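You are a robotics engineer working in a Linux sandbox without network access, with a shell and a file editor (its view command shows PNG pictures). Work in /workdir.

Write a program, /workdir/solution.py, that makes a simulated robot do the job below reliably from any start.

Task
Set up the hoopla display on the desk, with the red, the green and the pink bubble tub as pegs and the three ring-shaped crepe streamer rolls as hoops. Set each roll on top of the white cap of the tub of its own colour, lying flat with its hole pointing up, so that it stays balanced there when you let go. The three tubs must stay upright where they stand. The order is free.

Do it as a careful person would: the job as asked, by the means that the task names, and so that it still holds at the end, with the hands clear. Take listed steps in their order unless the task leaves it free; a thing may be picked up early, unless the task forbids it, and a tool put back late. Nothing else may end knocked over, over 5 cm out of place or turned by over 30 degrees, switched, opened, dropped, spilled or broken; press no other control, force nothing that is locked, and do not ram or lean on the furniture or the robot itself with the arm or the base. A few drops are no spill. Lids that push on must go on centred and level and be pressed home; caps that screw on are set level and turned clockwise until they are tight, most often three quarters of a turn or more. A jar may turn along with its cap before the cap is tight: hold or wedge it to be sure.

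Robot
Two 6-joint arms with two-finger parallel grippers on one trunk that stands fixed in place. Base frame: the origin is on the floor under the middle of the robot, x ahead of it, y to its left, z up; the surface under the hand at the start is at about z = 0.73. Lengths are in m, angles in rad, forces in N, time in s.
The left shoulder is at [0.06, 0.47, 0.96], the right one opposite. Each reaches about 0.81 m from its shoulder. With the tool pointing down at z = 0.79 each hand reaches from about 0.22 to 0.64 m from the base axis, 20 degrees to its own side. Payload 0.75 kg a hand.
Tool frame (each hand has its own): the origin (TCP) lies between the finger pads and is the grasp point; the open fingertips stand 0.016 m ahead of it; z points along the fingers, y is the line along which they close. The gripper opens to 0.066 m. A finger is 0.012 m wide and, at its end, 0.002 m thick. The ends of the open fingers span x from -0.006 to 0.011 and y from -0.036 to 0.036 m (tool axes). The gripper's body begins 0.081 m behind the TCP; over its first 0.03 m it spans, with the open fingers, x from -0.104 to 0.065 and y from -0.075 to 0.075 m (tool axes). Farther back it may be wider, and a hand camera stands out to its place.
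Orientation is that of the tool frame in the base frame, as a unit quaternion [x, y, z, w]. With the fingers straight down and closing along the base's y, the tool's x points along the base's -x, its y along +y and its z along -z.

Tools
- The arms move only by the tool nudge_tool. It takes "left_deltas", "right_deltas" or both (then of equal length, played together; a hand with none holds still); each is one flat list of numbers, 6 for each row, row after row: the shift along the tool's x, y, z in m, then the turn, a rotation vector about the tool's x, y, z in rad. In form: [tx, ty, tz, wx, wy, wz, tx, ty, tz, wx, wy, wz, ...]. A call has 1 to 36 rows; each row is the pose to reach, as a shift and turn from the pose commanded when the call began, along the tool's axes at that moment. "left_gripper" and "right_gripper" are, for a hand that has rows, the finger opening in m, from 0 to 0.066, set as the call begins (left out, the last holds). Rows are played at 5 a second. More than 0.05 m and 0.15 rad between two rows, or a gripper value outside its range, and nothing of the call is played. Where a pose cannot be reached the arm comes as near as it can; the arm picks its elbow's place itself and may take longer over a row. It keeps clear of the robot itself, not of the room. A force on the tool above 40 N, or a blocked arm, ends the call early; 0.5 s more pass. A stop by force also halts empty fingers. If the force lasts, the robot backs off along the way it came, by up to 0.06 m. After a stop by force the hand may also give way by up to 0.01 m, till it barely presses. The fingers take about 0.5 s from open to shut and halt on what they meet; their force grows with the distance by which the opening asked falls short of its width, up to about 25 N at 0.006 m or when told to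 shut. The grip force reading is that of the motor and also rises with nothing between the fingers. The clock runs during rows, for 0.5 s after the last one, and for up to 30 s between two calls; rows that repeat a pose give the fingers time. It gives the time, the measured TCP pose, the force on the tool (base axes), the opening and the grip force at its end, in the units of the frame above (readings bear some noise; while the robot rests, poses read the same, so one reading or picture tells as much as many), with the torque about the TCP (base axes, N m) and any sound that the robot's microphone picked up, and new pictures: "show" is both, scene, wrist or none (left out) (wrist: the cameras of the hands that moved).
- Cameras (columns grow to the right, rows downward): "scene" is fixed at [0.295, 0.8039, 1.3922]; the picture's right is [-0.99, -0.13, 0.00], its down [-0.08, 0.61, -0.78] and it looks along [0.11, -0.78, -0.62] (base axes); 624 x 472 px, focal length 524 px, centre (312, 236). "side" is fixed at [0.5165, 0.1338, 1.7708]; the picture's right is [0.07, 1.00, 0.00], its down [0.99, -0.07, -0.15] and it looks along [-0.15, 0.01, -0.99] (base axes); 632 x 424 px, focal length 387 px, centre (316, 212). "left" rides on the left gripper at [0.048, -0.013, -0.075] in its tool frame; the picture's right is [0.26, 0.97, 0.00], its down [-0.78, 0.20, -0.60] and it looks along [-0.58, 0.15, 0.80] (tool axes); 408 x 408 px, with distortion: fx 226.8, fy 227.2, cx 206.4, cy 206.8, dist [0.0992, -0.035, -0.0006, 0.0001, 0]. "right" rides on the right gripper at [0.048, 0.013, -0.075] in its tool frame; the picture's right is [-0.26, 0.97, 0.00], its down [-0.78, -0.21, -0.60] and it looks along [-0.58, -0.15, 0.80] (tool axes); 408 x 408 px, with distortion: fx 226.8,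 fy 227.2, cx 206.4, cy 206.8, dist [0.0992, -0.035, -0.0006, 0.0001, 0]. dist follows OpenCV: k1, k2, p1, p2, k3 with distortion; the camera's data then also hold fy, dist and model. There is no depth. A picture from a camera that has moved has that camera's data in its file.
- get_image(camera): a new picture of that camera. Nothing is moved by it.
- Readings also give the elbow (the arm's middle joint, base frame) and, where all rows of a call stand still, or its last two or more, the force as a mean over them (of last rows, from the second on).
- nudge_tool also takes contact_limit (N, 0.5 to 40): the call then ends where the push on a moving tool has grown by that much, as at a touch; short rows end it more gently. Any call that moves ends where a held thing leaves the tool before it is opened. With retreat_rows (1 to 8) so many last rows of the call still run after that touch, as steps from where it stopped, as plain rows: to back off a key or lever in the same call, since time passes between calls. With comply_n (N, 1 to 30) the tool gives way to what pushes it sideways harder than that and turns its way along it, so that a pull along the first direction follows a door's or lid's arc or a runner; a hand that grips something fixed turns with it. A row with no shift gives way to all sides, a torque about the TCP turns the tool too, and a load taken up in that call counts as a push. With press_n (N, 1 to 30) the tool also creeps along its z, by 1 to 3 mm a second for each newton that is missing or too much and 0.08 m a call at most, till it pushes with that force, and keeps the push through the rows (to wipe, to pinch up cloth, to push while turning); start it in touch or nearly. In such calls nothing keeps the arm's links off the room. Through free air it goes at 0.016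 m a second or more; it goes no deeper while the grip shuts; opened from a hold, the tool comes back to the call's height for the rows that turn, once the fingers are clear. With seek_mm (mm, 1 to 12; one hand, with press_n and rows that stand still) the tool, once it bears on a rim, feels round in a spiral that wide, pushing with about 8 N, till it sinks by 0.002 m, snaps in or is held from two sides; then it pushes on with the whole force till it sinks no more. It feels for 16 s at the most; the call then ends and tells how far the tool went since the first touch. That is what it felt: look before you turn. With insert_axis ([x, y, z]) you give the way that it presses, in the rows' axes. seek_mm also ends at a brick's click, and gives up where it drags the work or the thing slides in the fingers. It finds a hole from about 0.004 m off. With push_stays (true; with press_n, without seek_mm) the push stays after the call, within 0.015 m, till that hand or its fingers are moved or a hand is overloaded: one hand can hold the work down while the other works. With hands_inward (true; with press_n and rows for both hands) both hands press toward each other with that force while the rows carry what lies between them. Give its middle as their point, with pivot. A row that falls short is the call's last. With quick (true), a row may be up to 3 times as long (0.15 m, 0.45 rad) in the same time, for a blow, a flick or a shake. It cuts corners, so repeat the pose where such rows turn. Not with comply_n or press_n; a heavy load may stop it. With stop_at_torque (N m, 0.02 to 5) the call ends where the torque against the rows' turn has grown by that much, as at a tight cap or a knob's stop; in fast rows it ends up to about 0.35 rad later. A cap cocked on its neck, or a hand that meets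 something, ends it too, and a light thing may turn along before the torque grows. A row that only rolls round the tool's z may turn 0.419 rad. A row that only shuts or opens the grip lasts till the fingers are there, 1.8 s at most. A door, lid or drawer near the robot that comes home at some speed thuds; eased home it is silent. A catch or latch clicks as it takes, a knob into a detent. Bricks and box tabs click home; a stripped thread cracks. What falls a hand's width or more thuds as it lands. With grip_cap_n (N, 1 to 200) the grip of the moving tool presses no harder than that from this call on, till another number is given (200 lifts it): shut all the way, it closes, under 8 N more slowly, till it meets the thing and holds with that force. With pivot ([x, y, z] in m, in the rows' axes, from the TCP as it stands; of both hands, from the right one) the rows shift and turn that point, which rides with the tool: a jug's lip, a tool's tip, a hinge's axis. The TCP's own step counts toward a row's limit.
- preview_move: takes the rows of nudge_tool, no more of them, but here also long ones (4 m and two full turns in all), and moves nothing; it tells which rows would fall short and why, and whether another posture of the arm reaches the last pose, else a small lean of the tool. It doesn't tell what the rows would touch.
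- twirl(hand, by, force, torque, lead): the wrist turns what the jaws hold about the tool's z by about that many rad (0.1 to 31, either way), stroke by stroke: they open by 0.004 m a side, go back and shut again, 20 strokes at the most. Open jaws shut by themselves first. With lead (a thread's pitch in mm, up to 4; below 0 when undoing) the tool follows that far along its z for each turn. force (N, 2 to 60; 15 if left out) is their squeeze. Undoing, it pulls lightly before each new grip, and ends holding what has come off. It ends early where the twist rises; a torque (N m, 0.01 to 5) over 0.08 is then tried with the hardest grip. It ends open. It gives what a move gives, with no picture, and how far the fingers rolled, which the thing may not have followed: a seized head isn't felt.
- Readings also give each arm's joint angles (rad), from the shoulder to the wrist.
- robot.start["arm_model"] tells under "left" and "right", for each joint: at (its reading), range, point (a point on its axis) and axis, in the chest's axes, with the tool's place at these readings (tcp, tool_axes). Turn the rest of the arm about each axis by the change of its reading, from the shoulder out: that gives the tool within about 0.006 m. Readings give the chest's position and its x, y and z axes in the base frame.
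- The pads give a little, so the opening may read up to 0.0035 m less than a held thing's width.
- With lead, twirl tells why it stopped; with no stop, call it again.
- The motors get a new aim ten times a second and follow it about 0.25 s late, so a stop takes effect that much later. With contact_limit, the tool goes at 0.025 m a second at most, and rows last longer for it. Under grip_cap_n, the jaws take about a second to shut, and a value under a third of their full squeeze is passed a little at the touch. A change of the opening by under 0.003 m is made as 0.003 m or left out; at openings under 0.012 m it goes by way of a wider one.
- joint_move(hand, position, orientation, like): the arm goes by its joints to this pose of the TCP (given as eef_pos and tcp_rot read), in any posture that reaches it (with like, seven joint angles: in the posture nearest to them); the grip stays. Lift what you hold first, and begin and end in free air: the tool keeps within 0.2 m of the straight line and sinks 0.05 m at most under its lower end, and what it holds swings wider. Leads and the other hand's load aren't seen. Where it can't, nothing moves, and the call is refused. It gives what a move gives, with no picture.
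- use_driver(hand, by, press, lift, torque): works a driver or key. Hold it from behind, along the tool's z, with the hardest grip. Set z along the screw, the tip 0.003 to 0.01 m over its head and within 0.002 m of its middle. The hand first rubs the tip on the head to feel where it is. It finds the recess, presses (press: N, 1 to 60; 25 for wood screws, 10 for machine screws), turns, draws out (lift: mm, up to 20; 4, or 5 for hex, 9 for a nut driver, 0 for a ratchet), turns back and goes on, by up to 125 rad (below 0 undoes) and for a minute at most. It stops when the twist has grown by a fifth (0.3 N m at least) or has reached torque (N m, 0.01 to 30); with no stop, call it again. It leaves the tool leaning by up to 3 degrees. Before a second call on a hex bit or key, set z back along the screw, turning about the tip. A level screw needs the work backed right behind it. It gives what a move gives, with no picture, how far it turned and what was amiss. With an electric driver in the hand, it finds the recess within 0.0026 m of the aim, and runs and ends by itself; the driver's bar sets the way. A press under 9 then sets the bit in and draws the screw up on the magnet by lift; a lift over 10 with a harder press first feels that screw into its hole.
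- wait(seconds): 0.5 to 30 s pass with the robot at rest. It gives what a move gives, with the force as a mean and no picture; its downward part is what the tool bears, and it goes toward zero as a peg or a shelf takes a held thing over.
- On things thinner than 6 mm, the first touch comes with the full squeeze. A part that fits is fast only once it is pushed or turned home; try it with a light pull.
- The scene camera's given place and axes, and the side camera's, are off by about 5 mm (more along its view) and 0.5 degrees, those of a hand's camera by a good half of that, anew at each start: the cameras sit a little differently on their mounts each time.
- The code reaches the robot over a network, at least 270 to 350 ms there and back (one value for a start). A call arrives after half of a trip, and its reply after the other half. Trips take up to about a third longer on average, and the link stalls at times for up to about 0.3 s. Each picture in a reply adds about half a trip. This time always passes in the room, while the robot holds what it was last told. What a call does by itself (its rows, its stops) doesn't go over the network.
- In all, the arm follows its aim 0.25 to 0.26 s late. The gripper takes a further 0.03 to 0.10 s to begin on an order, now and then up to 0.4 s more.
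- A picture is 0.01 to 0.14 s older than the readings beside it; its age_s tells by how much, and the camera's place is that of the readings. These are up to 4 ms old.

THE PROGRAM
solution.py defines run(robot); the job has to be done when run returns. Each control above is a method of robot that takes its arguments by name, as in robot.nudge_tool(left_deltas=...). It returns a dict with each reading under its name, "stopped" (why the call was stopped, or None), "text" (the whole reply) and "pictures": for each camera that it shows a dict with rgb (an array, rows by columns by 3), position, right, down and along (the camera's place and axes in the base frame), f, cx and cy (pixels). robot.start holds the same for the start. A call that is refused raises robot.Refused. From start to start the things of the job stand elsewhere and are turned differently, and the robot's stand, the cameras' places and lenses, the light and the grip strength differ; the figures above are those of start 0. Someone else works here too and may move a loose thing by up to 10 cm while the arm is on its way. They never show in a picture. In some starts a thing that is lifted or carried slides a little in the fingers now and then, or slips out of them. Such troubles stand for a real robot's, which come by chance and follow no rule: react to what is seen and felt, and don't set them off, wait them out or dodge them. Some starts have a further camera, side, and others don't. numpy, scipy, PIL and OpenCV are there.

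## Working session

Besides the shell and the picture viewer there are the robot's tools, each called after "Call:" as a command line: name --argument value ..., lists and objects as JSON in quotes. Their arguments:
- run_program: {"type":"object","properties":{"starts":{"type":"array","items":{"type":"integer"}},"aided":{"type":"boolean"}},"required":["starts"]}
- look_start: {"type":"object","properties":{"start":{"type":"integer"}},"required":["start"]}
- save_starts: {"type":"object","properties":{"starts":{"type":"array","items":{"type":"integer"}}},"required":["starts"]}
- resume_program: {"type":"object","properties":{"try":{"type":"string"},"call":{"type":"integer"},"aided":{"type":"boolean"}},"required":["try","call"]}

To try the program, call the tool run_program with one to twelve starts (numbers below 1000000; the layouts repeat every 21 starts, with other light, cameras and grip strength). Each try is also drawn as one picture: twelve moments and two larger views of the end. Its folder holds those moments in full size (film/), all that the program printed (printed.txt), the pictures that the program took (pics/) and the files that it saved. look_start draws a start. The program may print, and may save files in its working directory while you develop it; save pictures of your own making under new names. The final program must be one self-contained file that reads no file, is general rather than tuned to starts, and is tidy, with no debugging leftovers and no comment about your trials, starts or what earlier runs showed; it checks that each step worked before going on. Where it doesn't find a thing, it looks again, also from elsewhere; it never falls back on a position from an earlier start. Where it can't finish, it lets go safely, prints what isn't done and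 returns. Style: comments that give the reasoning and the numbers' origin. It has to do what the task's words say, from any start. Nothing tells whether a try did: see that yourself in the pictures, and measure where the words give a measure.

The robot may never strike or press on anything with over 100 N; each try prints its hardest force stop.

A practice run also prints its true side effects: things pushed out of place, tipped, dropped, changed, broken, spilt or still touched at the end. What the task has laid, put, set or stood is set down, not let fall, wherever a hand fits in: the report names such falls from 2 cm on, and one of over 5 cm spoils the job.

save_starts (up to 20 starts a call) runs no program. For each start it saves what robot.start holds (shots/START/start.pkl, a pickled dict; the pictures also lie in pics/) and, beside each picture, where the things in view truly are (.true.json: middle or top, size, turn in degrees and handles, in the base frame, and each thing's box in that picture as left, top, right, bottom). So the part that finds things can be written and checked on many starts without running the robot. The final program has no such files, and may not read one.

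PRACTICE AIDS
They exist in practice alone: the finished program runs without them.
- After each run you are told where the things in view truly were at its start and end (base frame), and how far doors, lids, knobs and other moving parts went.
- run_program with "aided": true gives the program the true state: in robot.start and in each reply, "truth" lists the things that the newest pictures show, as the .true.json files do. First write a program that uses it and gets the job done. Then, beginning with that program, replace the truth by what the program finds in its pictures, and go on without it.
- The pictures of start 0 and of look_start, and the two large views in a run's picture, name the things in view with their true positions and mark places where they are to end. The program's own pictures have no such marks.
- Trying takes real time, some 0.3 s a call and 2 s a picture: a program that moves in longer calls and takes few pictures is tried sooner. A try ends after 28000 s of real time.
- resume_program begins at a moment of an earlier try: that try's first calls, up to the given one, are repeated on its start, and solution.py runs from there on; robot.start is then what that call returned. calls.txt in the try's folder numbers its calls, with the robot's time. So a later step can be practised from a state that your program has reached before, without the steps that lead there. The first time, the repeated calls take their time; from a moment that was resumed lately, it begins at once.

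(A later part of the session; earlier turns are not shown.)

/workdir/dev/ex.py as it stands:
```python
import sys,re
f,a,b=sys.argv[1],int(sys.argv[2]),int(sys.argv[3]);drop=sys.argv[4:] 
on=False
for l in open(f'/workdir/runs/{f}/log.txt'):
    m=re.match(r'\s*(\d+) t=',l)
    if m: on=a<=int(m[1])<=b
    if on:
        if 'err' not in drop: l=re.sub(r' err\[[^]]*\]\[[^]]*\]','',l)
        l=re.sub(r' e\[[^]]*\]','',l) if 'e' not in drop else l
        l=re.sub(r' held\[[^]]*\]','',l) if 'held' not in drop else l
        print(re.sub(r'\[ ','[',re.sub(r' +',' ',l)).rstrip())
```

```bash
cd /workdir/dev && grep -n "PLAN\|MOVED\|FORGET\|anew" ../runs/013_start121383/log.txt | cut -c1-110; python ex.py 013_start121383 22 36 e err | cut -c1-230
```

```text
3:PLAN ('pink', 'roll') right lean 33 swing 0 to ('pink', 'tub') cost 0.0 spots 73
6:MOVED ('pink', 'roll') [ 37.5 -12.    0. ]
8:Planning anew: what the hand was making for has been moved.
9:PLAN ('pink', 'roll') right lean 33 swing 0 to ('pink', 'tub') cost 0.0 spots 73
42:PLAN ('green', 'roll') right lean 27 swing 0 to ('green', 'tub') cost 1.6 spots 73
52:MOVED ('green', 'roll') [ 79.5 -73.5   0. ]
54:Planning anew: what the hand was making for has been moved.
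55:PLAN ('red', 'roll') left lean 33 swing -130 to ('red', 'tub') cost 2.6 spots 73
76:PLAN ('green', 'roll') right lean 45 swing 0 to ('green', 'tub') cost 12.4 spots 73
80:Planning anew: stopped in row 22 (right hand): the force on the tool passed its limit at 45 N (the readings
81:PLAN ('green', 'roll') right lean 45 swing 0 to ('green', 'tub') cost 12.4 spots 73
83:MOVED ('green', 'roll') [45.  49.5  0. ]
85:Planning anew: what the hand was making for has been moved.
86:PLAN ('green', 'roll') right lean 45 swing -65 to ('green', 'tub') cost 1496.7 spots 73
88:Planning anew: no hand can get the green roll to its tub.
89:PLAN ('green', 'roll') left lean 45 swing 0 to ('green', 'tub') cost 1582.1 spots 72
90:Planning anew: no hand can get the green roll to its tub.
 22 t= 69.3 r steer n 4 p[468.9 -169.6 873.7] trk[-4.4 4.4 -7.7] miss[-4.4 5.9 -8. ] F19 op56.2 seen ptnan err[5.1 -7.9 1.7][-0.8 2.5 2. ] lean32.9 side-0.1 pr[471. -179. 863.] t0 e[-1.8 0.8 0.1] pt[483. -177. 782.] t0 e[-1.9 0.7 
 23 t= 71.4 r steer n 5 p[473.3 -177.6 885.1] trk[-5.8 -3.4 3.3] miss[-6. -3.8 3.5] F10 op56.2 seen ptnan err[5.2 -8.8 1.5][-0.8 2.5 2.1] lean32.7 side0.1 pr[476. -187. 874.] t1 e[-2.3 0.4 0.7] pt[483. -177. 782.] t0 e[-1.8 0.7 0.
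 24 t= 74.1 r touch_do n 8 p[485.5 -161.5 875.2] trk[9.4 2. 6.6] miss[7.6 1.7 7.5] F15 op56.2 pr[488. -171. 864.] t1 e[-1.9 0.6 0.7] pt[483. -177. 782.] t0 e[-1.8 0.7 0.7]
 25 t= 75.4 r touch_do n 2 p[486.7 -160.3 874.2] F17 op56.2 pr[489. -170. 863.] t1 e[-1.7 0.8 0.7] pt[483. -177. 782.] t0 e[-1.8 0.7 0.7]
 26 t= 76.7 r touch_do n 2 p[486.6 -160. 871.4] F17 op56.2 pr[489. -170. 860.] t1 e[-1.9 1. 0.9] pt[483. -177. 782.] t0 e[-1.8 0.7 0.7]
 27 t= 77.9 r touch_do n 2 p[486.9 -159.9 868.6] F12 op56.2 pr[489. -170. 858.] t0 e[-1.6 1.1 0.1] pt[483. -177. 782.] t0 e[-1.8 0.7 0.7]
 28 t= 79.2 r touch_do n 2 p[488.3 -158.7 868.1] F17 op56.2 pr[491. -168. 857.] t1 e[-2.2 0.3 0.6] pt[484. -177. 783.] t1 e[-2.8 0.7 -0.3]
 29 t= 80.3 r touch_do n 1 p[488.5 -158.6 868.1] F15 op56.2 seen pt100 err[5.6 -8.6 1.2][-0.9 2.5 2.2] lean33.3 side0.0 pr[491. -168. 857.] t1 e[-2.5 0.1 0.5] pt[484. -177. 783.] t1 e[-2.8 0.7 -0.3]
 30 t= 82.6 r withdraw n 6 p[481.4 -166.4 888.7] trk[-10.3 -2.2 -4.4] F20 op56.2 seen ptnan err[5.4 -9.2 1. ][-0.9 2.5 2.3] lean33.6 side0.1 pr[484. -176. 877.] t1 e[-2. -0.1 1.2] pt[483. -177. 782.] t0 e[-1.8 0.7 0.7]
 31 t= 84.8 r steer n 5 p[477.4 -167.5 880.9] trk[3.2 1.2 -0.8] miss[3.3 1.5 -0.2] F12 op56.2 seen pt100 err[5.3 -9. 0.7][-0.9 2.6 2.3] lean33.7 side-0.0 pr[480. -177. 870.] t1 e[-1.9 0.3 1. ] pt[483. -177. 782.] t0 e[-1.8 0.8 0.7
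 32 t= 86.7 r steer n 4 p[475.6 -173. 876.8] trk[-1.5 -1.8 -4.2] miss[-2. -1.8 -4.2] F15 op56.2 seen ptnan err[5.3 -9. 0.4][-1. 2.7 2.3] lean33.8 side-0.1 pr[478. -183. 865.] t0 e[-2.2 0.4 1.9] pt[483. -177. 782.] t0 e[-1.7 0.8 0.
 33 t= 89.0 r touch_do n 6 p[482.5 -164.5 871.1] trk[4.6 0.9 3. ] miss[2.7 0.8 4. ] F14 op56.2 pr[485. -174. 860.] t1 e[-2.2 -0. 1.2] pt[483. -177. 782.] t0 e[-1.7 0.8 0.7]
 34 t= 90.3 r touch_do n 2 p[483.5 -163.2 868.6] F15 op56.2 pr[486. -173. 857.] t1 e[-2.2 0.3 1.6] pt[483. -177. 782.] t0 e[-1.7 0.8 0.7]
 35 t= 91.6 r touch_do n 2 p[484. -162.4 868.3] F13 op56.2 pr[487. -172. 857.] t0 e[-2.7 0.1 1.3] pt[483. -177. 783.] t0 e[-1.7 0.8 -0.3]
 36 t= 92.6 r touch_do n 1 p[484.2 -162.3 868.4] F12 op56.2 seen ptnan err[5.4 -9.1 0.3][-1. 2.7 2.4] lean34.0 side-0.0 pr[487. -172. 857.] t0 e[-2.5 -0.2 1.6] pt[483. -177. 783.] t0 e[-1.7 0.8 -0.3]
```

View /workdir/runs/013_start121383/film.png

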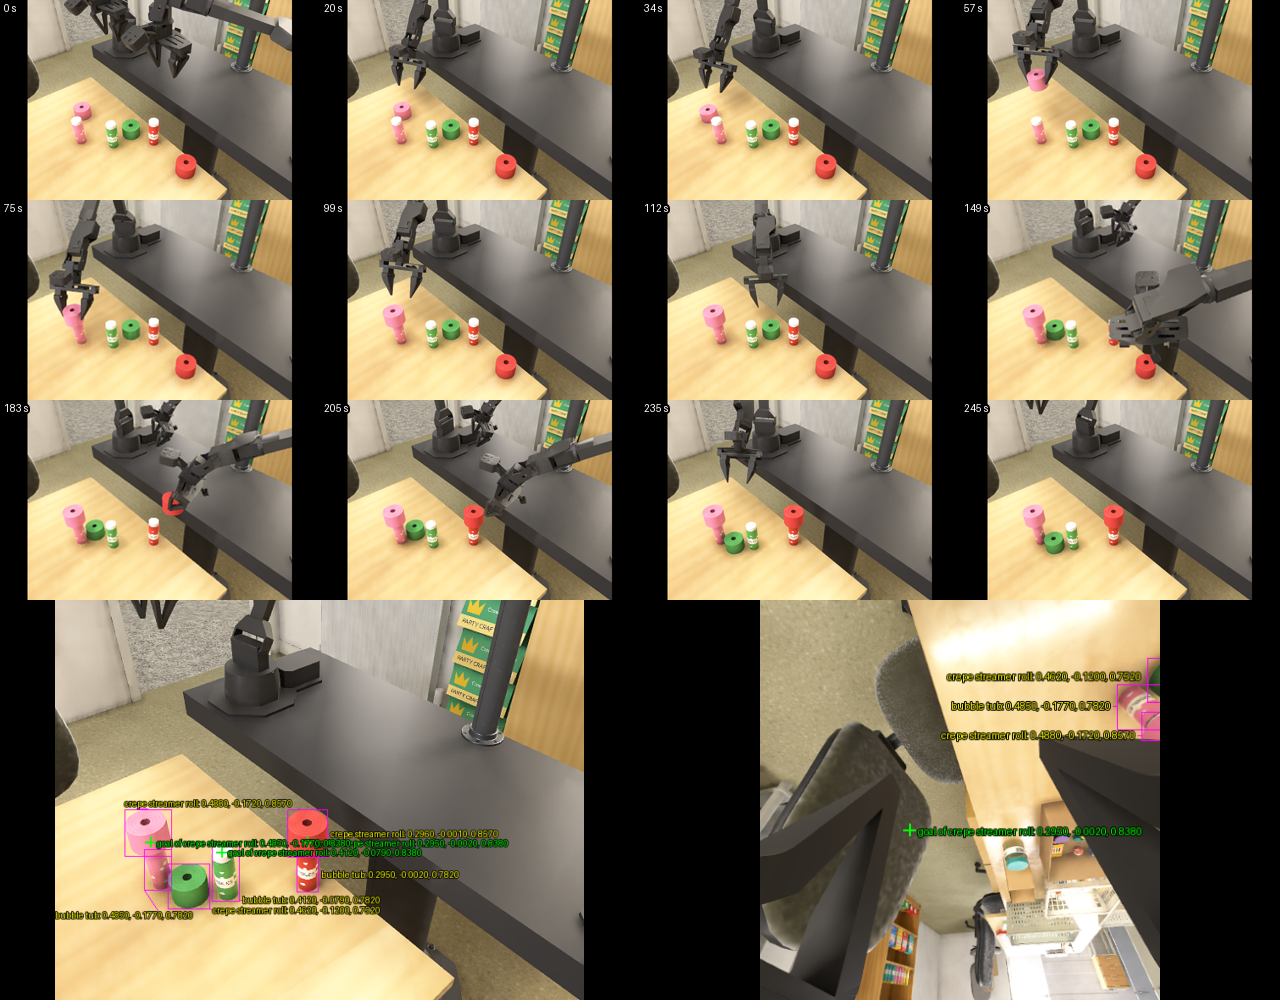

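```bash
cd /workdir/dev && sed -i 's/re.sub(r.\\\[ .,.\[.,re.sub(r. +.,. .,l)).rstrip()/&.replace(". ", " ").replace(".]", "]")/' ex.py; python ex.py 013_start121383 39 48 | cut -c1-190; echo; python ex.py 013_start121383 68 74 | cut -c1-330
```

```text
 39 t=102.8 r withdraw n11 p[378.9 -238.6 944.3] trk[-17.2 2.6 -5.4] F16 op66.1 gr[330 -87 752] t0 gt[408 -86 782] t0
 40 t=105.5 r steer n 9 p[288.1 -148.7 952.7] trk[-9.9 -9.3 9.7] miss[-10.1 -9.2 10.6] F15 op66.1 seen gr100 gt99 gr[330 -87 752] t0 gt[408 -86 782] t0
 41 t=109.4 r steer n12 p[319 -87.1 840.4] trk[43.3 2.1 -11.8] miss[44.1 -1 -11.3] F14 op66.1 seen gr100 gt97 gr[330 -87 752] t0 gt[408 -86 782] t0
 42 t=112.3 r steer n 7 p[298.5 -124.3 838.4] trk[1.8 -3.6 -13.3] miss[1.4 -5.7 -13.6] F17 op66.1 seen gr100 gt100 gr[330 -87 752] t0 gt[408 -86 782] t0
 43 t=115.0 r steer n 6 p[301.1 -96.2 821.8] trk[11.3 8.4 9.6] miss[13.4 11.7 10.7] F14 op66.1 seen gr100 gtnan gr[330 -87 752] t0 gt[408 -86 782] t0
 44 t=117.4 r steer n 5 p[319.4 -116.1 808.6] trk[6.2 -15.1 -2.3] miss[6.1 -24.2 -3.1] F5 op66.1 seen gr100 gt100 gr[330 -87 752] t0 gt[408 -86 782] t0
 45 t=119.9 r steer n 6 p[275.1 -97.5 807.1] trk[-3.6 24.2 -5.4] miss[2.2 37.3 -2.2] F16 op66.1 seen gr100 gtnan gr[330 -87 752] t0 gt[408 -86 782] t0
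 46 t=122.5 r steer n 7 p[339.8 -134.7 813.5] trk[2.2 -38.5 5 ] miss[6.9 -58.2 2.5] F9 op66.1 seen gr97 gt100 gr[330 -87 752] t0 gt[408 -86 782] t0
 47 t=126.2 r steer n13 p[271.8 -61.8 798.3] trk[17.2 41.9 13 ] miss[32.3 58.2 19.6] F13 op66.1 seen gr100 gtnan gr[330 -87 752] t0 gt[408 -86 782] t0
MOVED ('green', 'roll') [79.5 -73.5 0 ]
 48 t=130.8 r steer n15 p[358.9 -124.5 786.1] trk[18.2 -47 7.4] miss[26.3 60.5 4 ] F13 op65.7 seen gr100 gt99 gr[411 -163 751] t0 gt[408 -86 782] t0
Planning anew: what the hand was making for has been moved.
PLAN ('red', 'roll') left lean 33 swing -130 to ('red', 'tub') cost 2.6 spots 73

 68 t=198.5 l touch_do n 1 p[290.7 -1 868.8] F13 op57.0 seen rt79 lean32.9 side0.6 rr[296 0 857] t0 rt[295 -2 783] t0
 69 t=201.8 l grip n 6 p[291.2 -1.3 869 ] F4 op66.1 rr[296 -1 857] t0 rt[295 -2 782] t0
 70 t=205.3 l withdraw n13 p[267.9 50.5 920.5] trk[-1.9 -0.9 -8.5] F18 op66.1 seen rr100 rt86 rr[296 -1 857] t0 rt[295 -2 782] t0
PLAN ('green', 'roll') right lean 45 swing 0 to ('green', 'tub') cost 12.4 spots 73
 71 t=210.0 l withdraw n10 p[252.1 88.6 948.2] trk[-1.1 0.9 -0.6] F15 op66.1 gr[428 -171 752] t0 gt[408 -86 782] t0
 72 t=215.5 l park n23 p[340.2 467.8 1076 ] trk[0.4 -2 -4 ] F8 op66.1 gr[428 -171 752] t0 gt[408 -86 782] t0
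 73 t=220.6 r steer n40 p[429.4 -197.2 786.3] trk[60.6 -34.4 -154 ] miss[75.6 -41.3 -153.4] F15 op66.1 seen gr100 gt98 gr[462 -120 751] t1 gt[409 -84 784] t6 STOP stopped in row 22 (right hand): the force on the tool passed its limit at 45 N (the readings are from after the stop); the commanded pose is now the measured one
Planning anew: stopped in row 22 (right hand): the force on the tool passed its limit at 45 N (the readings are from after the stop); the commanded pose is now the measured one.
PLAN ('green', 'roll') right lean 45 swing 0 to ('green', 'tub') cost 12.4 spots 73
```

```bash
cd /workdir; ls; ls dev src runs | head -100; wc -l src/*
```

```text
dev
m.png
m_roll.png
m_scene0.png
m_scene1.png
m_scene2.png
m_side.png
m_tub.png
m_w.png
pics
runs
shots
solution.py
src
start0
dev:
an1.py
an_play.py
build.sh
calib.py
colstat.py
colstat2.py
dbg.py
ed.py
ex.py
explib.py
inject.py
kin.py
load.py
mock.py
noside.py
old_vision.py
reach.py
replay.py
showlog.py
slides.py
stats.py
t_desk.py
t_detect.py
t_filter.py
t_held.py
t_held2.py
t_plan.py
t_scores.py
t_synth.py
t_var.py
tail.py
tips.py
v1.py
v2.py
v3.py
v4.py
v5.py
v6.py

runs:
003_start0
004_start0
005_start1
005_start4
006_start1
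007_start0
007_start11
007_start16
007_start3
007_start5
007_start6
008_start10
008_start11
008_start12
008_start13
008_start14
008_start15
008_start16
008_start2
008_start4
008_start7
008_start8
008_start9
009_start1001
009_start17
009_start18
009_start19
009_start20
009_start2002
009_start22
009_start3003
009_start4004
009_start5005
009_start6006
009_start7007
010_start166309
010_start226368
010_start353247
010_start362054
010_start503917
010_start50404
010_start651320
010_start739959
010_start81866
010_start867762
010_start903658
010_start907853
011_start150839
011_start28559
011_start308763
011_start349852
011_start353659
011_start395149
011_start522176
011_start534528
011_start572222
011_start656052
011_start758851
011_start800391
  255 src/a_vision.py
  232 src/b_world.py
  125 src/c_arm.py
  152 src/d_plan.py
  288 src/e_job.py
 1052 total
```

```bash
cd /workdir; cat src/c_arm.py src/d_plan.py
```

```text
# ---------------------------------------------------------------- moving

def about(axis, angle):
    """Rotation matrices about one coordinate axis, for an array of angles."""
    matrix = np.zeros(np.shape(angle) + (3, 3))
    i, j = (axis + 1) % 3, (axis + 2) % 3
    matrix[..., axis, axis] = 1
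    matrix[..., i, i] = matrix[..., j, j] = np.cos(angle)
    matrix[..., j, i], matrix[..., i, j] = np.sin(angle), -np.sin(angle)
    return matrix


def heading(axes):
    """The level direction in which a tool with these axes reaches out."""
    return unit(np.cross(axes[..., 1], UP))


class Arm:
    """One arm. A posture is six angles: the arm's bearing, the upper arm's dip, the elbow's
    bend, the forearm's twist, the wrist's bend and the tool's roll."""

    TOOL = np.array([[0, 0, 1], [0, 1, 0], [-1, 0, 0]])  # the tool's axes on a straight, level arm

    def __init__(self, start, name):
        self.name = name
        model = start["arm_model"][name]
        points = np.array(model["point"])
        self.shoulder = points[1] + start["chest position"]
        self.upper, self.fore = norm(points[3] - points[1]), norm(points[5] - points[3])
        self.hand = norm(model["tcp"] - points[5])
        self.read(start)
        outward = (self.position - self.axes[:, 2] * self.hand - self.shoulder) @ self.axes
        self.command = self.posture(self.position, np.zeros(3), UP @ self.axes, outward, 0.0)
        self.rising = np.full(6, 0.5)  # 1 for a joint that last moved up its scale, 0 down

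    def read(self, reply):
        quaternion = np.array(reply[self.name + "_tcp_rot"])
        sine = norm(quaternion[:3])
        self.axes = turn(quaternion[:3] / (sine + 1e-12) * 2 * np.arctan2(sine, quaternion[3]))
        self.position = np.array(reply[self.name + "_eef_pos"])
        self.opening = reply[self.name + "_opening"]

    def links(self, q):
        """The elbow, the wrist, the TCP and the tool's axes in these postures."""
        upper = about(2, q[..., 0]) @ about(1, q[..., 1])
        fore = upper @ about(1, q[..., 2])
        axes = fore @ about(0, q[..., 3]) @ about(1, q[..., 4]) @ about(0, q[..., 5]) @ self.TOOL
        elbow = self.shoulder + upper[..., 0] * self.upper
        wrist = elbow + fore[..., 0] * self.fore
        return elbow, wrist, wrist + axes[..., 2] * self.hand, axes

    def pose(self, q):
        return self.links(q)[2:]

    def posture(self, place, point, up, ahead, swing):
        """The postures that bring a point of the tool frame to a place, with two directions of
        that frame pointing up and ahead; ahead is the arm's own bearing plus swing. The arguments
        may be arrays. Where a place is out of reach, the elbow comes out straight."""
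        left = unit(np.cross(up, ahead))
        level = np.stack(np.broadcast_arrays(np.cross(left, up), left, up), -2)
        bearing = np.arctan2(*np.moveaxis(place - self.shoulder, -1, 0)[1::-1])
        for _ in range(12):  # the wrist's place and the arm's bearing depend a little on each other
            axes = about(2, bearing + swing) @ level
            x, y, z = np.moveaxis(place - axes @ (point + [0, 0, self.hand]) - self.shoulder, -1, 0)
            bearing, last = (bearing + 2 * np.arctan2(y, x)) / 3, bearing
        cosine = (x * x + y * y + z * z - self.upper ** 2 - self.fore ** 2) / (2 * self.upper * self.fore)
        bend = np.arccos(np.clip(cosine, -1, 1))
        dip = (-np.arctan2(z, np.hypot(x, y))
               - np.arctan2(self.fore * np.sin(bend), self.upper + self.fore * np.cos(bend)))
        wrist = about(1, -dip - bend) @ about(2, -last) @ axes @ self.TOOL.T
        twist = np.arctan(-wrist[..., 1, 0] / (wrist[..., 2, 0] + 1e-9))
        wrist = about(0, -twist) @ wrist
        return np.stack(np.broadcast_arrays(last, dip, bend, twist, np.arctan2(-wrist[..., 2, 0], wrist[..., 0, 0]),
                                            np.arctan2(-wrist[..., 1, 2], wrist[..., 1, 1])), -1)

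    def nearest(self, q):
        """The posture near q that has the pose last read. The least squares are damped, so that
        a straight wrist does not twist round for the sake of a few milliradians."""
        def miss(posture):
            position, axes = self.pose(posture)
            return np.r_[self.position - position, 0.2 * rotvec(self.axes @ axes.T)]

        for _ in range(4):
            now = miss(q)
            slopes = np.column_stack([(now - miss(q + 1e-4 * e)) / 1e-4 for e in np.eye(6)])
            q = q + np.linalg.solve(slopes.T @ slopes + 1e-3 * np.eye(6), slopes.T @ now)
        return q

    def halt(self, commands):
        """After a stop among these commands, the pose read is the one commanded."""
        self.command = self.nearest(min(commands, key=lambda q: norm(self.pose(q)[0] - self.position)))
        self.rising = np.array([0.5, 0.9, 0.5, 0.5, 0.5, 0.5])  # a shoulder trails least on its way down

    def slack(self, q):
        """How far each joint's command must reverse before friction lets the joint follow, in rad.
        The shoulder's grows with the arm's weight on it. These are four fifths of what the
        joints show: falling short is put right by the next move, overshooting would hunt."""
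        reach = norm((self.links(q)[1] - self.shoulder)[:2])
        return 0.8 * np.array([0.0065, 0.09 * reach, 0.017, 0.006, 0.009, 0.006])

    def path(self, goals, pace):
        """Commands, one a row, that take the arm through these postures at about pace m a row.
        Each leg first takes up the slack of the joints that reverse, then eases in and out."""
        q = self.nearest(self.command)
        lead = self.command - q - (self.rising - 1) * self.slack(q)
        commands = []
        for goal in goals:
            self.rising = np.where(np.abs(goal - q) > 0.002, goal > q, self.rising)
            start, end = (p + lead + (self.rising - 1) * self.slack(p) for p in (q, goal))
            # The fastest eighth of the leg sets its pace; 1 rad counts as 0.4 m, much as in a row's limits.
            positions, axes = self.pose(np.linspace(q, goal, 9))
            length = 8 * max(max(norm(positions[i + 1] - positions[i]), 0.4 * norm(rotvec(axes[i].T @ axes[i + 1])))
                             for i in range(8))
            t = np.linspace(0, 1, int(length / pace) + 3)[:, None]
            commands += list(start + (end - start) * t * t * (3 - 2 * t))
            q = goal
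        return commands + commands[-1:]  # a last row at rest, so that the picture shows the pose read

    def rows(self, commands):
        """The commands as nudge_tool's rows, which count from the pose last commanded."""
        origin, frame = self.pose(self.command)
        return [float(value) for position, axes in map(self.pose, commands)
                for value in np.r_[(position - origin) @ frame, rotvec(frame.T @ axes)]]


# ---------------------------------------------------------------- planning

def box(low, high):
    """Points through a box, close enough together that no tub fits between them."""
    ticks = [np.linspace(a, b, int((b - a) / 0.025) + 2) for a, b in zip(low, high)]
    return np.array(list(itertools.product(*ticks)))


# The open hand in the tool frame, from the data sheet and from the fixed cameras' pictures.
FINGERS = np.concatenate([np.linspace([x, side * 0.036, 0.016], [root, side * 0.06, -0.04], 6)
                          for x, root in ((-0.006, -0.022), (0.011, 0.025)) for side in (-1, 1)])
HAND_BODY = np.concatenate([box((-0.022, -0.06, -0.081), (0.025, 0.06, -0.04)),  # the fingers' roots
                            box((-0.035, -0.075, -0.125), (0.035, 0.075, -0.081)),  # their rail
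                            box((0.03, -0.03, -0.10), (0.065, 0.03, -0.065)),  # the camera
                            box((-0.104, -0.03, -0.15), (-0.035, 0.03, -0.081)),  # the motor
                            box((-0.035, -0.035, -0.23), (0.035, 0.035, -0.125))])  # the wrist
PLATE_X, PLATE_Z = 0.19, 0.833  # front edge and top of the plate that the arms stand on

GRIP_H = 0.029  # the TCP over a held roll's foot: the fingertips end 12 mm above its underside
LEANS = np.radians([6, 15, 21, 27, 33, 39, 45])  # forward, from fingers straight down
SWINGS = np.radians([0, -20, 20, -40, 40, -65, 65, -90, 90, -130, 130])
# Ways in, as stations (back, up) from the goal in m. They start above the loaded tubs and go only
# ahead and down, so that the joints seldom reverse. The fingers slide round a roll from behind,
# where they have room to spare, rather than come down past its rim.
DESK_WAY = ((0.07, 0.18), (0.055, 0.09), (0.04, 0.05), (0.03, 0.022), (0.0, 0.0))
# A roll creeps about 2 mm ahead as the cap takes its weight, so it is aimed that much short.
CAP_WAY = ((0.05, 0.08), (0.02, 0.04), (0.006, 0.014), (0.002, 0.001))
CRUISE_Z = 0.945  # at this height of the TCP a held roll clears a loaded tub by over 3 cm
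# Costs: 1 is a slight drawback, such as passing 2 cm from a thing.
RELAY = 8.0  # setting a roll down on the way, to take it again
HOPELESS = 100.0  # such as passing 3 mm from a thing


def excess(amount, scale):
    return (np.maximum(amount, 0) / scale) ** 2


class Approach:
    """How a hand comes to a roll's place: the direction of its tool frame that is to point up, the
    point of that frame that goes GRIP_H over the place, and how far the hand is swung round from
    the arm's own bearing. lean and swing may be arrays, to weigh many approaches at once."""

    def __init__(self, world, hand, lean, swing):
        self.world, self.hand, self.lean, self.swing = world, hand, lean, swing
        self.up, self.point = np.stack([-np.sin(lean), 0 * lean, -np.cos(lean)], -1), np.zeros(3)

    @classmethod
    def holding(cls, world, key, swing):
        """The approach that keeps the held roll upright, however it now sits in the fingers."""
        foot, axes = world.pose(key)
        approach = cls(world, world.holder[key], np.arccos(-axes[2, 2]), swing)
        approach.up, approach.point = axes[:, 2], foot + axes[:, 2] * GRIP_H
        return approach

    def postures(self, foot, way):
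        """The postures at the stations of a way to this place, with the hand's error allowed for."""
        arm, (shift, error) = self.world.arms[self.hand], self.world.pose(self.hand)
        up = self.up @ error.T
        # A well-leant hand may have its wrist straight, and then cannot swing at all. So it is
        # kept exactly in the arm's plane, and only the tool's roll levels the fingers.
        planar = (self.swing == 0) & (self.lean > np.radians(18))
        ahead = np.where(np.expand_dims(planar, -1), UP, np.cross(error[:, 1], up))
        grip = shift + error @ self.point, up, ahead, self.swing
        forward = heading(arm.pose(arm.posture(foot + UP * GRIP_H, *grip))[1] @ error)
        return np.stack([arm.posture(foot + UP * (GRIP_H + rise) - forward * back, *grip) for back, rise in way], -2)

    def foot(self):
        """The place that the hand is at now."""
        position, axes = self.world.tool(self.hand)
        return position + axes @ self.point - UP * GRIP_H

    def miss(self, foot, station=(0, 0)):
        """How far the hand is from a station of its way: ahead, to the left and above."""
        offset, ahead = self.foot() - foot, heading(self.world.tool(self.hand)[1])
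        return np.array([offset @ ahead + station[0], offset @ np.cross(UP, ahead), offset[2] - station[1]])

    def weigh(self, foot, way, obstacles):
        """What the posture costs, and what passing each of the obstacles costs, by their names."""
        q = self.postures(foot, way)
        q = np.concatenate([q, (q[..., 1:, :] + q[..., :-1, :]) / 2], -2)
        (position, axes), (shift, error) = self.world.arms[self.hand].pose(q), self.world.pose(self.hand)
        shape = shift + np.concatenate([FINGERS, HAND_BODY]) @ error.T
        points = position[..., None, :] + shape @ np.swapaxes(axes, -1, -2)
        x, z = points[..., len(FINGERS):, 0], points[..., len(FINGERS):, 2]

        def crowding(gaps, wanted=0.03):
            gap = gaps.min((-2, -1))
            return excess(wanted - gap, 0.008) + excess(0.008 - gap, 0.0005)

        # With the elbow bent by under 0.6 rad, friction alone can read as a 40 N push; by over 2.5 rad the
        # arm folds up on itself. A forearm that twists far, or much on the way, is near its singular posture.
        least, most, twist = q[..., 2].min(-1), q[..., 2].max(-1), q[..., 3]
        awkward = (excess(0.85 - least, 0.1) + excess(0.55 - least, 0.01) + excess(most - 2.5, 0.01)
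                   + (np.abs(twist).max(-1) / 0.7) ** 4 + excess(np.ptp(twist, axis=-1) - 0.4, 0.02))
        # From 25 to 40 degrees of lean the camera sees a tub best, past the near rim of a held roll.
        view = (self.lean - np.radians(32)) / np.radians(10 if way is CAP_WAY else 30)
        # Beyond the things of the job stands other stock, as high as the tubs.
        unknown = max(thing.foot[0] for thing in self.world.things()) + 0.06
        cost = (awkward + np.abs(self.swing) + view ** 2
                + crowding(np.maximum(x - PLATE_X, z - PLATE_Z), 0.025) + crowding(z - DESK_Z, 0.035)
                + crowding(np.maximum(unknown - x, z - DESK_Z - TUB_H), 0.02))
        # The fingers always pass close over the cap that they load.
        below = {name for name, thing in obstacles.items() if norm((thing.foot - foot)[..., :2]) < 0.01}
        return cost, {name: crowding(thing.distance(points), 0.015 if name in below else 0.03)
                      for name, thing in obstacles.items()}

    def cost(self, foot, way, but):
        """The whole cost among the things as they stand now, but for the roll that is handled."""
        cost, passing = self.weigh(foot, way, {thing.key: thing for thing in self.world.things(but)})
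        return cost + sum(passing.values())


def plan(world, colours, spots):
    """The first step of the best order: the roll's key, the approach to it, where it goes (its
    tub's key, or a spot if no one grip gets it to the tub well) and the cost. A roll is set down
    with the hand and the lean that took it, and is in the way both on the desk and on its tub."""
    obstacles = {thing.key: thing for thing in world.things()}
    obstacles.update({(colour, "placed"): Thing((colour, "roll"), world.seat(colour)) for colour in colours})

    @functools.cache
    def table(hand, place):
        if place != "spots":
            way = CAP_WAY if place[1] == "placed" else DESK_WAY
            return Approach(world, hand, LEANS[:, None], SWINGS).weigh(obstacles[place].foot, way, obstacles)
        cost, passing = Approach(world, hand, LEANS[:, None], 0.0).weigh(spots, DESK_WAY, obstacles)
        for name, thing in obstacles.items():  # the roll itself wants 2 cm of room there
            room = np.hypot(*(spots - thing.foot).T[:2]) - ROLL_R - thing.radius
            passing[name] = passing[name] + excess(0.02 - room, 0.001)
        return cost, passing

    def totals(colour, before):
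        """The costs by hand, lean, swing at the pick, and target: the tub, then the spots."""
        absent = {(c, "roll" if c in before else "placed") for c in colours} | {(colour, "roll")}

        def costs(place):
            return np.array([cost + sum(passing[name] for name in passing if name not in absent)
                             for cost, passing in (table(hand, place) for hand in HANDS)])

        pick, onward = costs((colour, "roll")), costs((colour, "placed")).min(2, keepdims=True)
        if (pick + onward).min() > RELAY and len(spots):
            rest = costs("spots")
            onward = np.concatenate([onward, RELAY + rest + (rest + onward).min((0, 1))], 2)
        return pick[..., None] + onward[:, :, None]

    def order_cost(order):  # a roll that is hopeless anyway comes last, and does not sway the rest
        return sum(min(totals(colour, order[:i]).min(), 2 * HOPELESS) * 0.99 ** i for i, colour in enumerate(order))

    colour = min(itertools.permutations(colours), key=order_cost)[0]
    total = totals(colour, ())
    hand, lean, swing, target = np.unravel_index(total.argmin(), total.shape)
    return ((colour, "roll"), Approach(world, HANDS[hand], LEANS[lean], SWINGS[swing]),
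            spots[target - 1] if target else (colour, "tub"), total.min())
```

```bash
cd /workdir; cat src/e_job.py
```

```text
# ---------------------------------------------------------------- the job

OPEN = 0.066
GRIP_N = 15  # ample for a roll of paper, and squashes it less than the full 25 N
BRISK, SLOW = 0.025, 0.008  # m a row, in the open and among the things
TRIES = 12  # attempts to take or to set down one roll, before it is given up


class Job:
    def __init__(self, robot):
        self.robot = robot
        self.arms = {hand: Arm(robot.start, hand) for hand in HANDS}
        self.world = World(self.arms)
        self.fixed = [name for name in ("scene", "side") if name in robot.start["pictures"]]
        self.parked = {}  # the bearing of each arm that is out of the way
        self.approaches = {}  # how each hand last came down among the things
        self.spots = None  # free places on the desk, from the last survey
        self.origin = self.target = None  # where the held roll came from, with what swing, and where it goes
        self.tries = dict.fromkeys(COLOURS, 0)
        for name in self.fixed:
            self.take_in(name, robot.start["pictures"][name])
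        for hand in HANDS:
            self.world.update(hand, robot.start["pictures"][hand])

    # ---- single calls

    def play(self, hand, commands, show=None, **options):
        """Plays commands, then takes in the readings and the pictures."""
        arm, world = self.arms[hand], self.world
        self.parked.pop(hand, None)
        position, axes = arm.position, arm.axes
        for first in range(0, len(commands), 36):
            batch = commands[first:first + 36]
            if show and first + 36 >= len(commands):
                options["show"] = show
            reply = self.robot.nudge_tool(**{hand + "_deltas": arm.rows(batch)}, **options)
            arm.read(reply)
            arm.command = batch[-1]
            if reply["stopped"]:
                arm.halt(batch)
                break
        world.drift(hand, norm(arm.position - position) + 0.2 * norm(rotvec(axes.T @ arm.axes)))
        key = self.held(hand)
        if key and not 0.045 < arm.opening < OPEN - 0.002:
            world.forget(key)
            raise Setback(f"the {key[0]} roll is not in the fingers")
        if reply["stopped"]:
            raise Setback(reply["stopped"])
        for name in ("scene", hand):
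            if name in reply["pictures"]:
                world.update(name, reply["pictures"][name])
        if key and hand in reply["pictures"]:
            self.approaches[hand] = Approach.holding(world, key, self.approaches[hand].swing)

    def move(self, hand, goals, pace, show=None):
        self.play(hand, self.arms[hand].path(goals, pace), show)

    def grip(self, hand, opening):
        self.play(hand, [self.arms[hand].command] * 6, **{hand + "_gripper": opening, "grip_cap_n": GRIP_N})

    def withdraw(self, hand, way, show=None):
        """Moves the hand back and up from where it is, keeping its attitude."""
        approach = self.approaches[hand]
        self.move(hand, approach.postures(approach.foot(), way), 1.5 * SLOW, show)

    def rise(self, hand):
        """Gets a hand that is among the things up to where it can travel. Empty fingers first
        open and slide back off whatever is between them."""
        if not self.held(hand) and self.arms[hand].opening < OPEN - 0.002:
            self.grip(hand, OPEN)
        height = CRUISE_Z - self.world.tool(hand)[0][2]
        if height > 0.025 and hand in self.approaches:
            self.withdraw(hand, [(0, height)] if self.held(hand) else [(0.025, 0.012), (0.04, height)])

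    def held(self, hand):
        return next((key for key, holder in self.world.holder.items() if holder == hand), None)

    def hang(self, hand, bearing, reach, height):
        """The posture with the hand high up and nearly upright; bearing counts toward the middle."""
        arm = self.arms[hand]
        bearing = -np.sign(arm.shoulder[1]) * bearing
        place = np.r_[arm.shoulder[:2] + reach * np.array([np.cos(bearing), np.sin(bearing)]), height]
        return arm.posture(place, np.zeros(3), unit(np.array([-0.2, 0, -1])), UP, 0.0)

    def park(self, hand, elsewhere=False):
        """Folds an arm away, ahead of its shoulder or in over the robot, whichever hides less
        from the scene camera."""
        if hand in self.parked and not elsewhere:
            return
        arm, eye = self.arms[hand], self.world.aim("scene").position
        desk = np.array([[x, y, DESK_Z] for x in (0.3, 0.45, 0.6) for y in np.linspace(-0.4, 0.4, 9)])
        sights = unit(desk - eye)

        def hides(bearing):
            elbow, wrist, tcp, _ = arm.links(self.hang(hand, bearing, 0.28, 1.08))
            body = np.concatenate([np.linspace(elbow, wrist, 6), np.linspace(wrist, tcp, 4)]) - eye
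            return (np.linalg.norm(np.cross(body[:, None], sights), axis=2).min(0) < 0.07).sum()

        bearing = min((b for b in (0.0, 1.2) if b != self.parked.get(hand)), key=hides)
        self.rise(hand)
        self.move(hand, [self.hang(hand, bearing, 0.28, 1.08)], BRISK)
        self.parked[hand] = bearing

    # ---- looking round

    def take_in(self, name, picture, least=World.SURE):
        world = self.world
        world.update(name, picture)
        if name in self.fixed:
            world.drop_absent(name)
        if world.discover(name, picture, least):
            world.update(name, picture)

    def look(self, name, least=World.SURE):
        self.take_in(name, self.robot.get_image(camera=name)["pictures"][name], least)

    def survey(self):
        """Looks over the desk with the arms out of the way. What is not found is looked for with
        the arms elsewhere, then with the hands' cameras, and at last by a poorer match."""
        for elsewhere in (False, True):
            for hand in HANDS:
                self.park(hand, elsewhere)
            for name in self.fixed:
                self.look(name)
            self.spots = self.world.free_spots() if self.world.things() else np.zeros((0, 3))
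            if not self.world.missing():
                return
        for hand in HANDS:
            for bearing in (0.3, 0.7, 1.0):
                if self.world.missing():
                    self.move(hand, [self.hang(hand, bearing, 0.36, 1.02)], BRISK)
                    self.look(hand)
            self.park(hand)
        if self.world.missing():
            self.look("scene", least=0.35)

    def is_known(self, colour):
        return (colour, "roll") in self.world.poses and (colour, "tub") in self.world.poses

    def is_done(self, colour):
        """Whether the roll is known to stand on the cap, with its middle inside the cap's rim."""
        world, key = self.world, (colour, "roll")
        return (self.is_known(colour) and key not in world.holder
                and norm(world.thing(key).foot - world.cap(colour)) < CAP_R)

    # ---- handling

    def goal(self, target):
        """Where a roll's foot is to be taken or put: target is a thing's key or a spot."""
        if not isinstance(target, tuple):
            return target
        return self.world.seat(target[0]) if target[1] == "tub" else self.world.thing(target).foot

    def steer(self, hand, target, station, tolerance, pace=SLOW, show="wrist"):
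        """Brings the hand to a station of its way, looking after each move, till it is within
        tolerance (ahead, sideways, in height). Returns whether it is."""
        world = self.world
        for _ in range(4):
            before = self.goal(target)
            self.move(hand, self.approaches[hand].postures(before, [station]), pace, show)
            # From higher up a roll may be outside the hand camera's picture, and of a tub only the cap shows.
            near = isinstance(target, tuple) and station[1] < (0.07 if target[1] == "roll" else 0.02)
            if near and not world.confirms(hand, target):
                world.forget(target)
                raise Setback(f"the {target[0]} {target[1]} is not seen where it was")
            if norm(self.goal(target) - before) > 0.025:
                raise Setback("what the hand was making for has been moved")
            if (np.abs(self.approaches[hand].miss(self.goal(target), station)) < tolerance).all():
                return True
        return False

    def descend(self, hand, key, target, way, stations):
        """Takes the hand over to the first of these stations and down the others, making sure at
        each that its way is still about as free as it was planned."""
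        planned = self.approaches[hand].cost(self.goal(target), way, key)
        for i, station in enumerate(stations):
            self.steer(hand, target, station, 0.03 / (i + 1), 1.5 * SLOW if i else BRISK, "both" if i < 2 else "wrist")
            if self.approaches[hand].cost(self.goal(target), way, key) > 2 * planned + RELAY:
                raise Setback("the way in is not as free as it seemed")

    def fetch(self, colours):
        """Picks up the roll that is best taken next."""
        key, approach, self.target, cost = plan(self.world, colours, self.spots)
        hand = approach.hand
        self.tries[key[0]] += 1
        if cost >= HOPELESS:
            self.tries[key[0]] += TRIES // 2
            self.survey()
            raise Setback(f"no hand can get the {key[0]} roll to its tub")
        self.park(HANDS[1 - HANDS.index(hand)])
        self.rise(hand)
        self.approaches[hand] = approach
        self.descend(hand, key, key, DESK_WAY, DESK_WAY[:3])
        # Fingertips a few mm off the line glance off the roll's round side and centre it.
        self.steer(hand, key, DESK_WAY[3], (0.006, 0.002, 0.006))
        if not self.steer(hand, key, DESK_WAY[4], 0.004):
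            raise Setback(f"the fingers did not get round the {key[0]} roll")
        self.origin = self.goal(key), approach.swing
        self.world.hold(key, hand)
        self.grip(hand, 0.0)
        self.withdraw(hand, [(0, CRUISE_Z - approach.foot()[2] - GRIP_H)], "wrist")

    def deliver(self, key):
        """Takes the held roll to its target. If that can no longer be done with this grip, the
        roll goes back to where it came from."""
        world, colour, hand = self.world, key[0], self.world.holder[key]
        self.tries[colour] += 1
        self.rise(hand)
        target, swing = self.origin
        if self.is_known(colour) and self.tries[colour] <= TRIES:
            way = CAP_WAY if isinstance(self.target, tuple) else DESK_WAY
            costs = Approach.holding(world, key, SWINGS).cost(self.goal(self.target), way, key)
            if costs.min() < 1.5 * HOPELESS:  # some leeway, or a marginal plan would be tried for ever
                target, swing = self.target, SWINGS[costs.argmin()]
        self.approaches[hand] = Approach.holding(world, key, swing)
        self.set_down(hand, key, target)

    def set_down(self, hand, key, target):
        """Sets the held roll on a tub or a spot, lets go and sees that it stays."""
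        world, on_tub = self.world, isinstance(target, tuple)
        if on_tub:
            self.descend(hand, key, target, CAP_WAY, CAP_WAY[:2])
        else:  # straight down, since only the spot itself is known to be free
            self.descend(hand, key, target, DESK_WAY, [(0, DESK_WAY[0][1]), (0, 0.05)])
        for _ in range(3):
            self.steer(hand, target, CAP_WAY[2], (0.003, 0.003, 0.006) if on_tub else 0.008)
            self.touch_down(hand, target)
            # 6 mm leaves the roll's middle 10 mm inside the cap's rim.
            if not on_tub or norm(self.approaches[hand].miss(self.goal(target))[:2]) < 0.006:
                break
            self.withdraw(hand, [(0, 0.025)], "wrist")
        else:
            raise Setback(f"the {key[0]} roll would not come down on the middle of the cap")
        world.stand(Thing(key, np.r_[world.thing(key).foot[:2], self.goal(target)[2]]), 0.003)
        self.grip(hand, OPEN)
        # Backward the fingers are soon wide of the roll; upward they would pass its whole side.
        self.withdraw(hand, [(0.03, 0.012), (0.055, 0.06)], "both")
        if not world.confirms(hand, key) or on_tub and not self.is_done(key[0]):
            world.forget(key)
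            raise Setback(f"the {key[0]} roll did not stay where it was put")

    def touch_down(self, hand, target):
        """Lowers the held roll till it rests. The force reading is mostly friction, but the arm is
        so soft that a few mm of command press with only a newton or two: the roll rests when
        the hand no longer follows. Only the shoulder feels its way down, in steps of 3 mm; with
        the other joints the blocked hand would creep ahead and drag the tub."""
        arm, approach, stalls = self.arms[hand], self.approaches[hand], 0
        self.move(hand, approach.postures(self.goal(target), CAP_WAY[3:]), SLOW / 2)
        dip = np.array([0, 0.003, 0, 0, 0, 0]) / norm((arm.position - arm.shoulder)[:2])
        for _ in range(8):
            height, gap = arm.position[2], approach.miss(self.goal(target))[2]
            self.play(hand, [arm.command + dip] * 2)
            stalls = stalls + 1 if height - arm.position[2] < 0.0012 else 0
            if stalls >= (1 if gap < 0.002 else 2):  # friction alone can swallow one step
                self.play(hand, [arm.command], "wrist")
                return
        raise Setback("the roll found nothing to rest on")

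    def step(self):
        """Takes the job one step on, from whatever state it is in. Returns False when a last
        look, with the hands out of the way, shows nothing more that can be done."""
        def ready():
            return [c for c in COLOURS if self.is_known(c) and not self.is_done(c) and self.tries[c] < TRIES]

        if self.world.holder:
            key, = self.world.holder
            if not self.is_known(key[0]):
                self.survey()
            self.deliver(key)
            return True
        if self.spots is None or self.world.missing() or not ready():
            self.survey()
        if not ready():
            return False
        self.fetch(ready())
        return True


def run(robot):
    job = Job(robot)
    for _ in range(len(COLOURS) * TRIES + 10):  # the spare steps are for putting a roll back and the last look
        try:
            if not job.step():
                break
        except (Setback, robot.Refused) as setback:
            print(f"Planning anew: {setback}.")
    left = [colour for colour in COLOURS if not job.is_done(colour)]
    print(f"Not done: no roll on the tub in {', '.join(left)}." if left else "All three rolls stand on their tubs.")
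```

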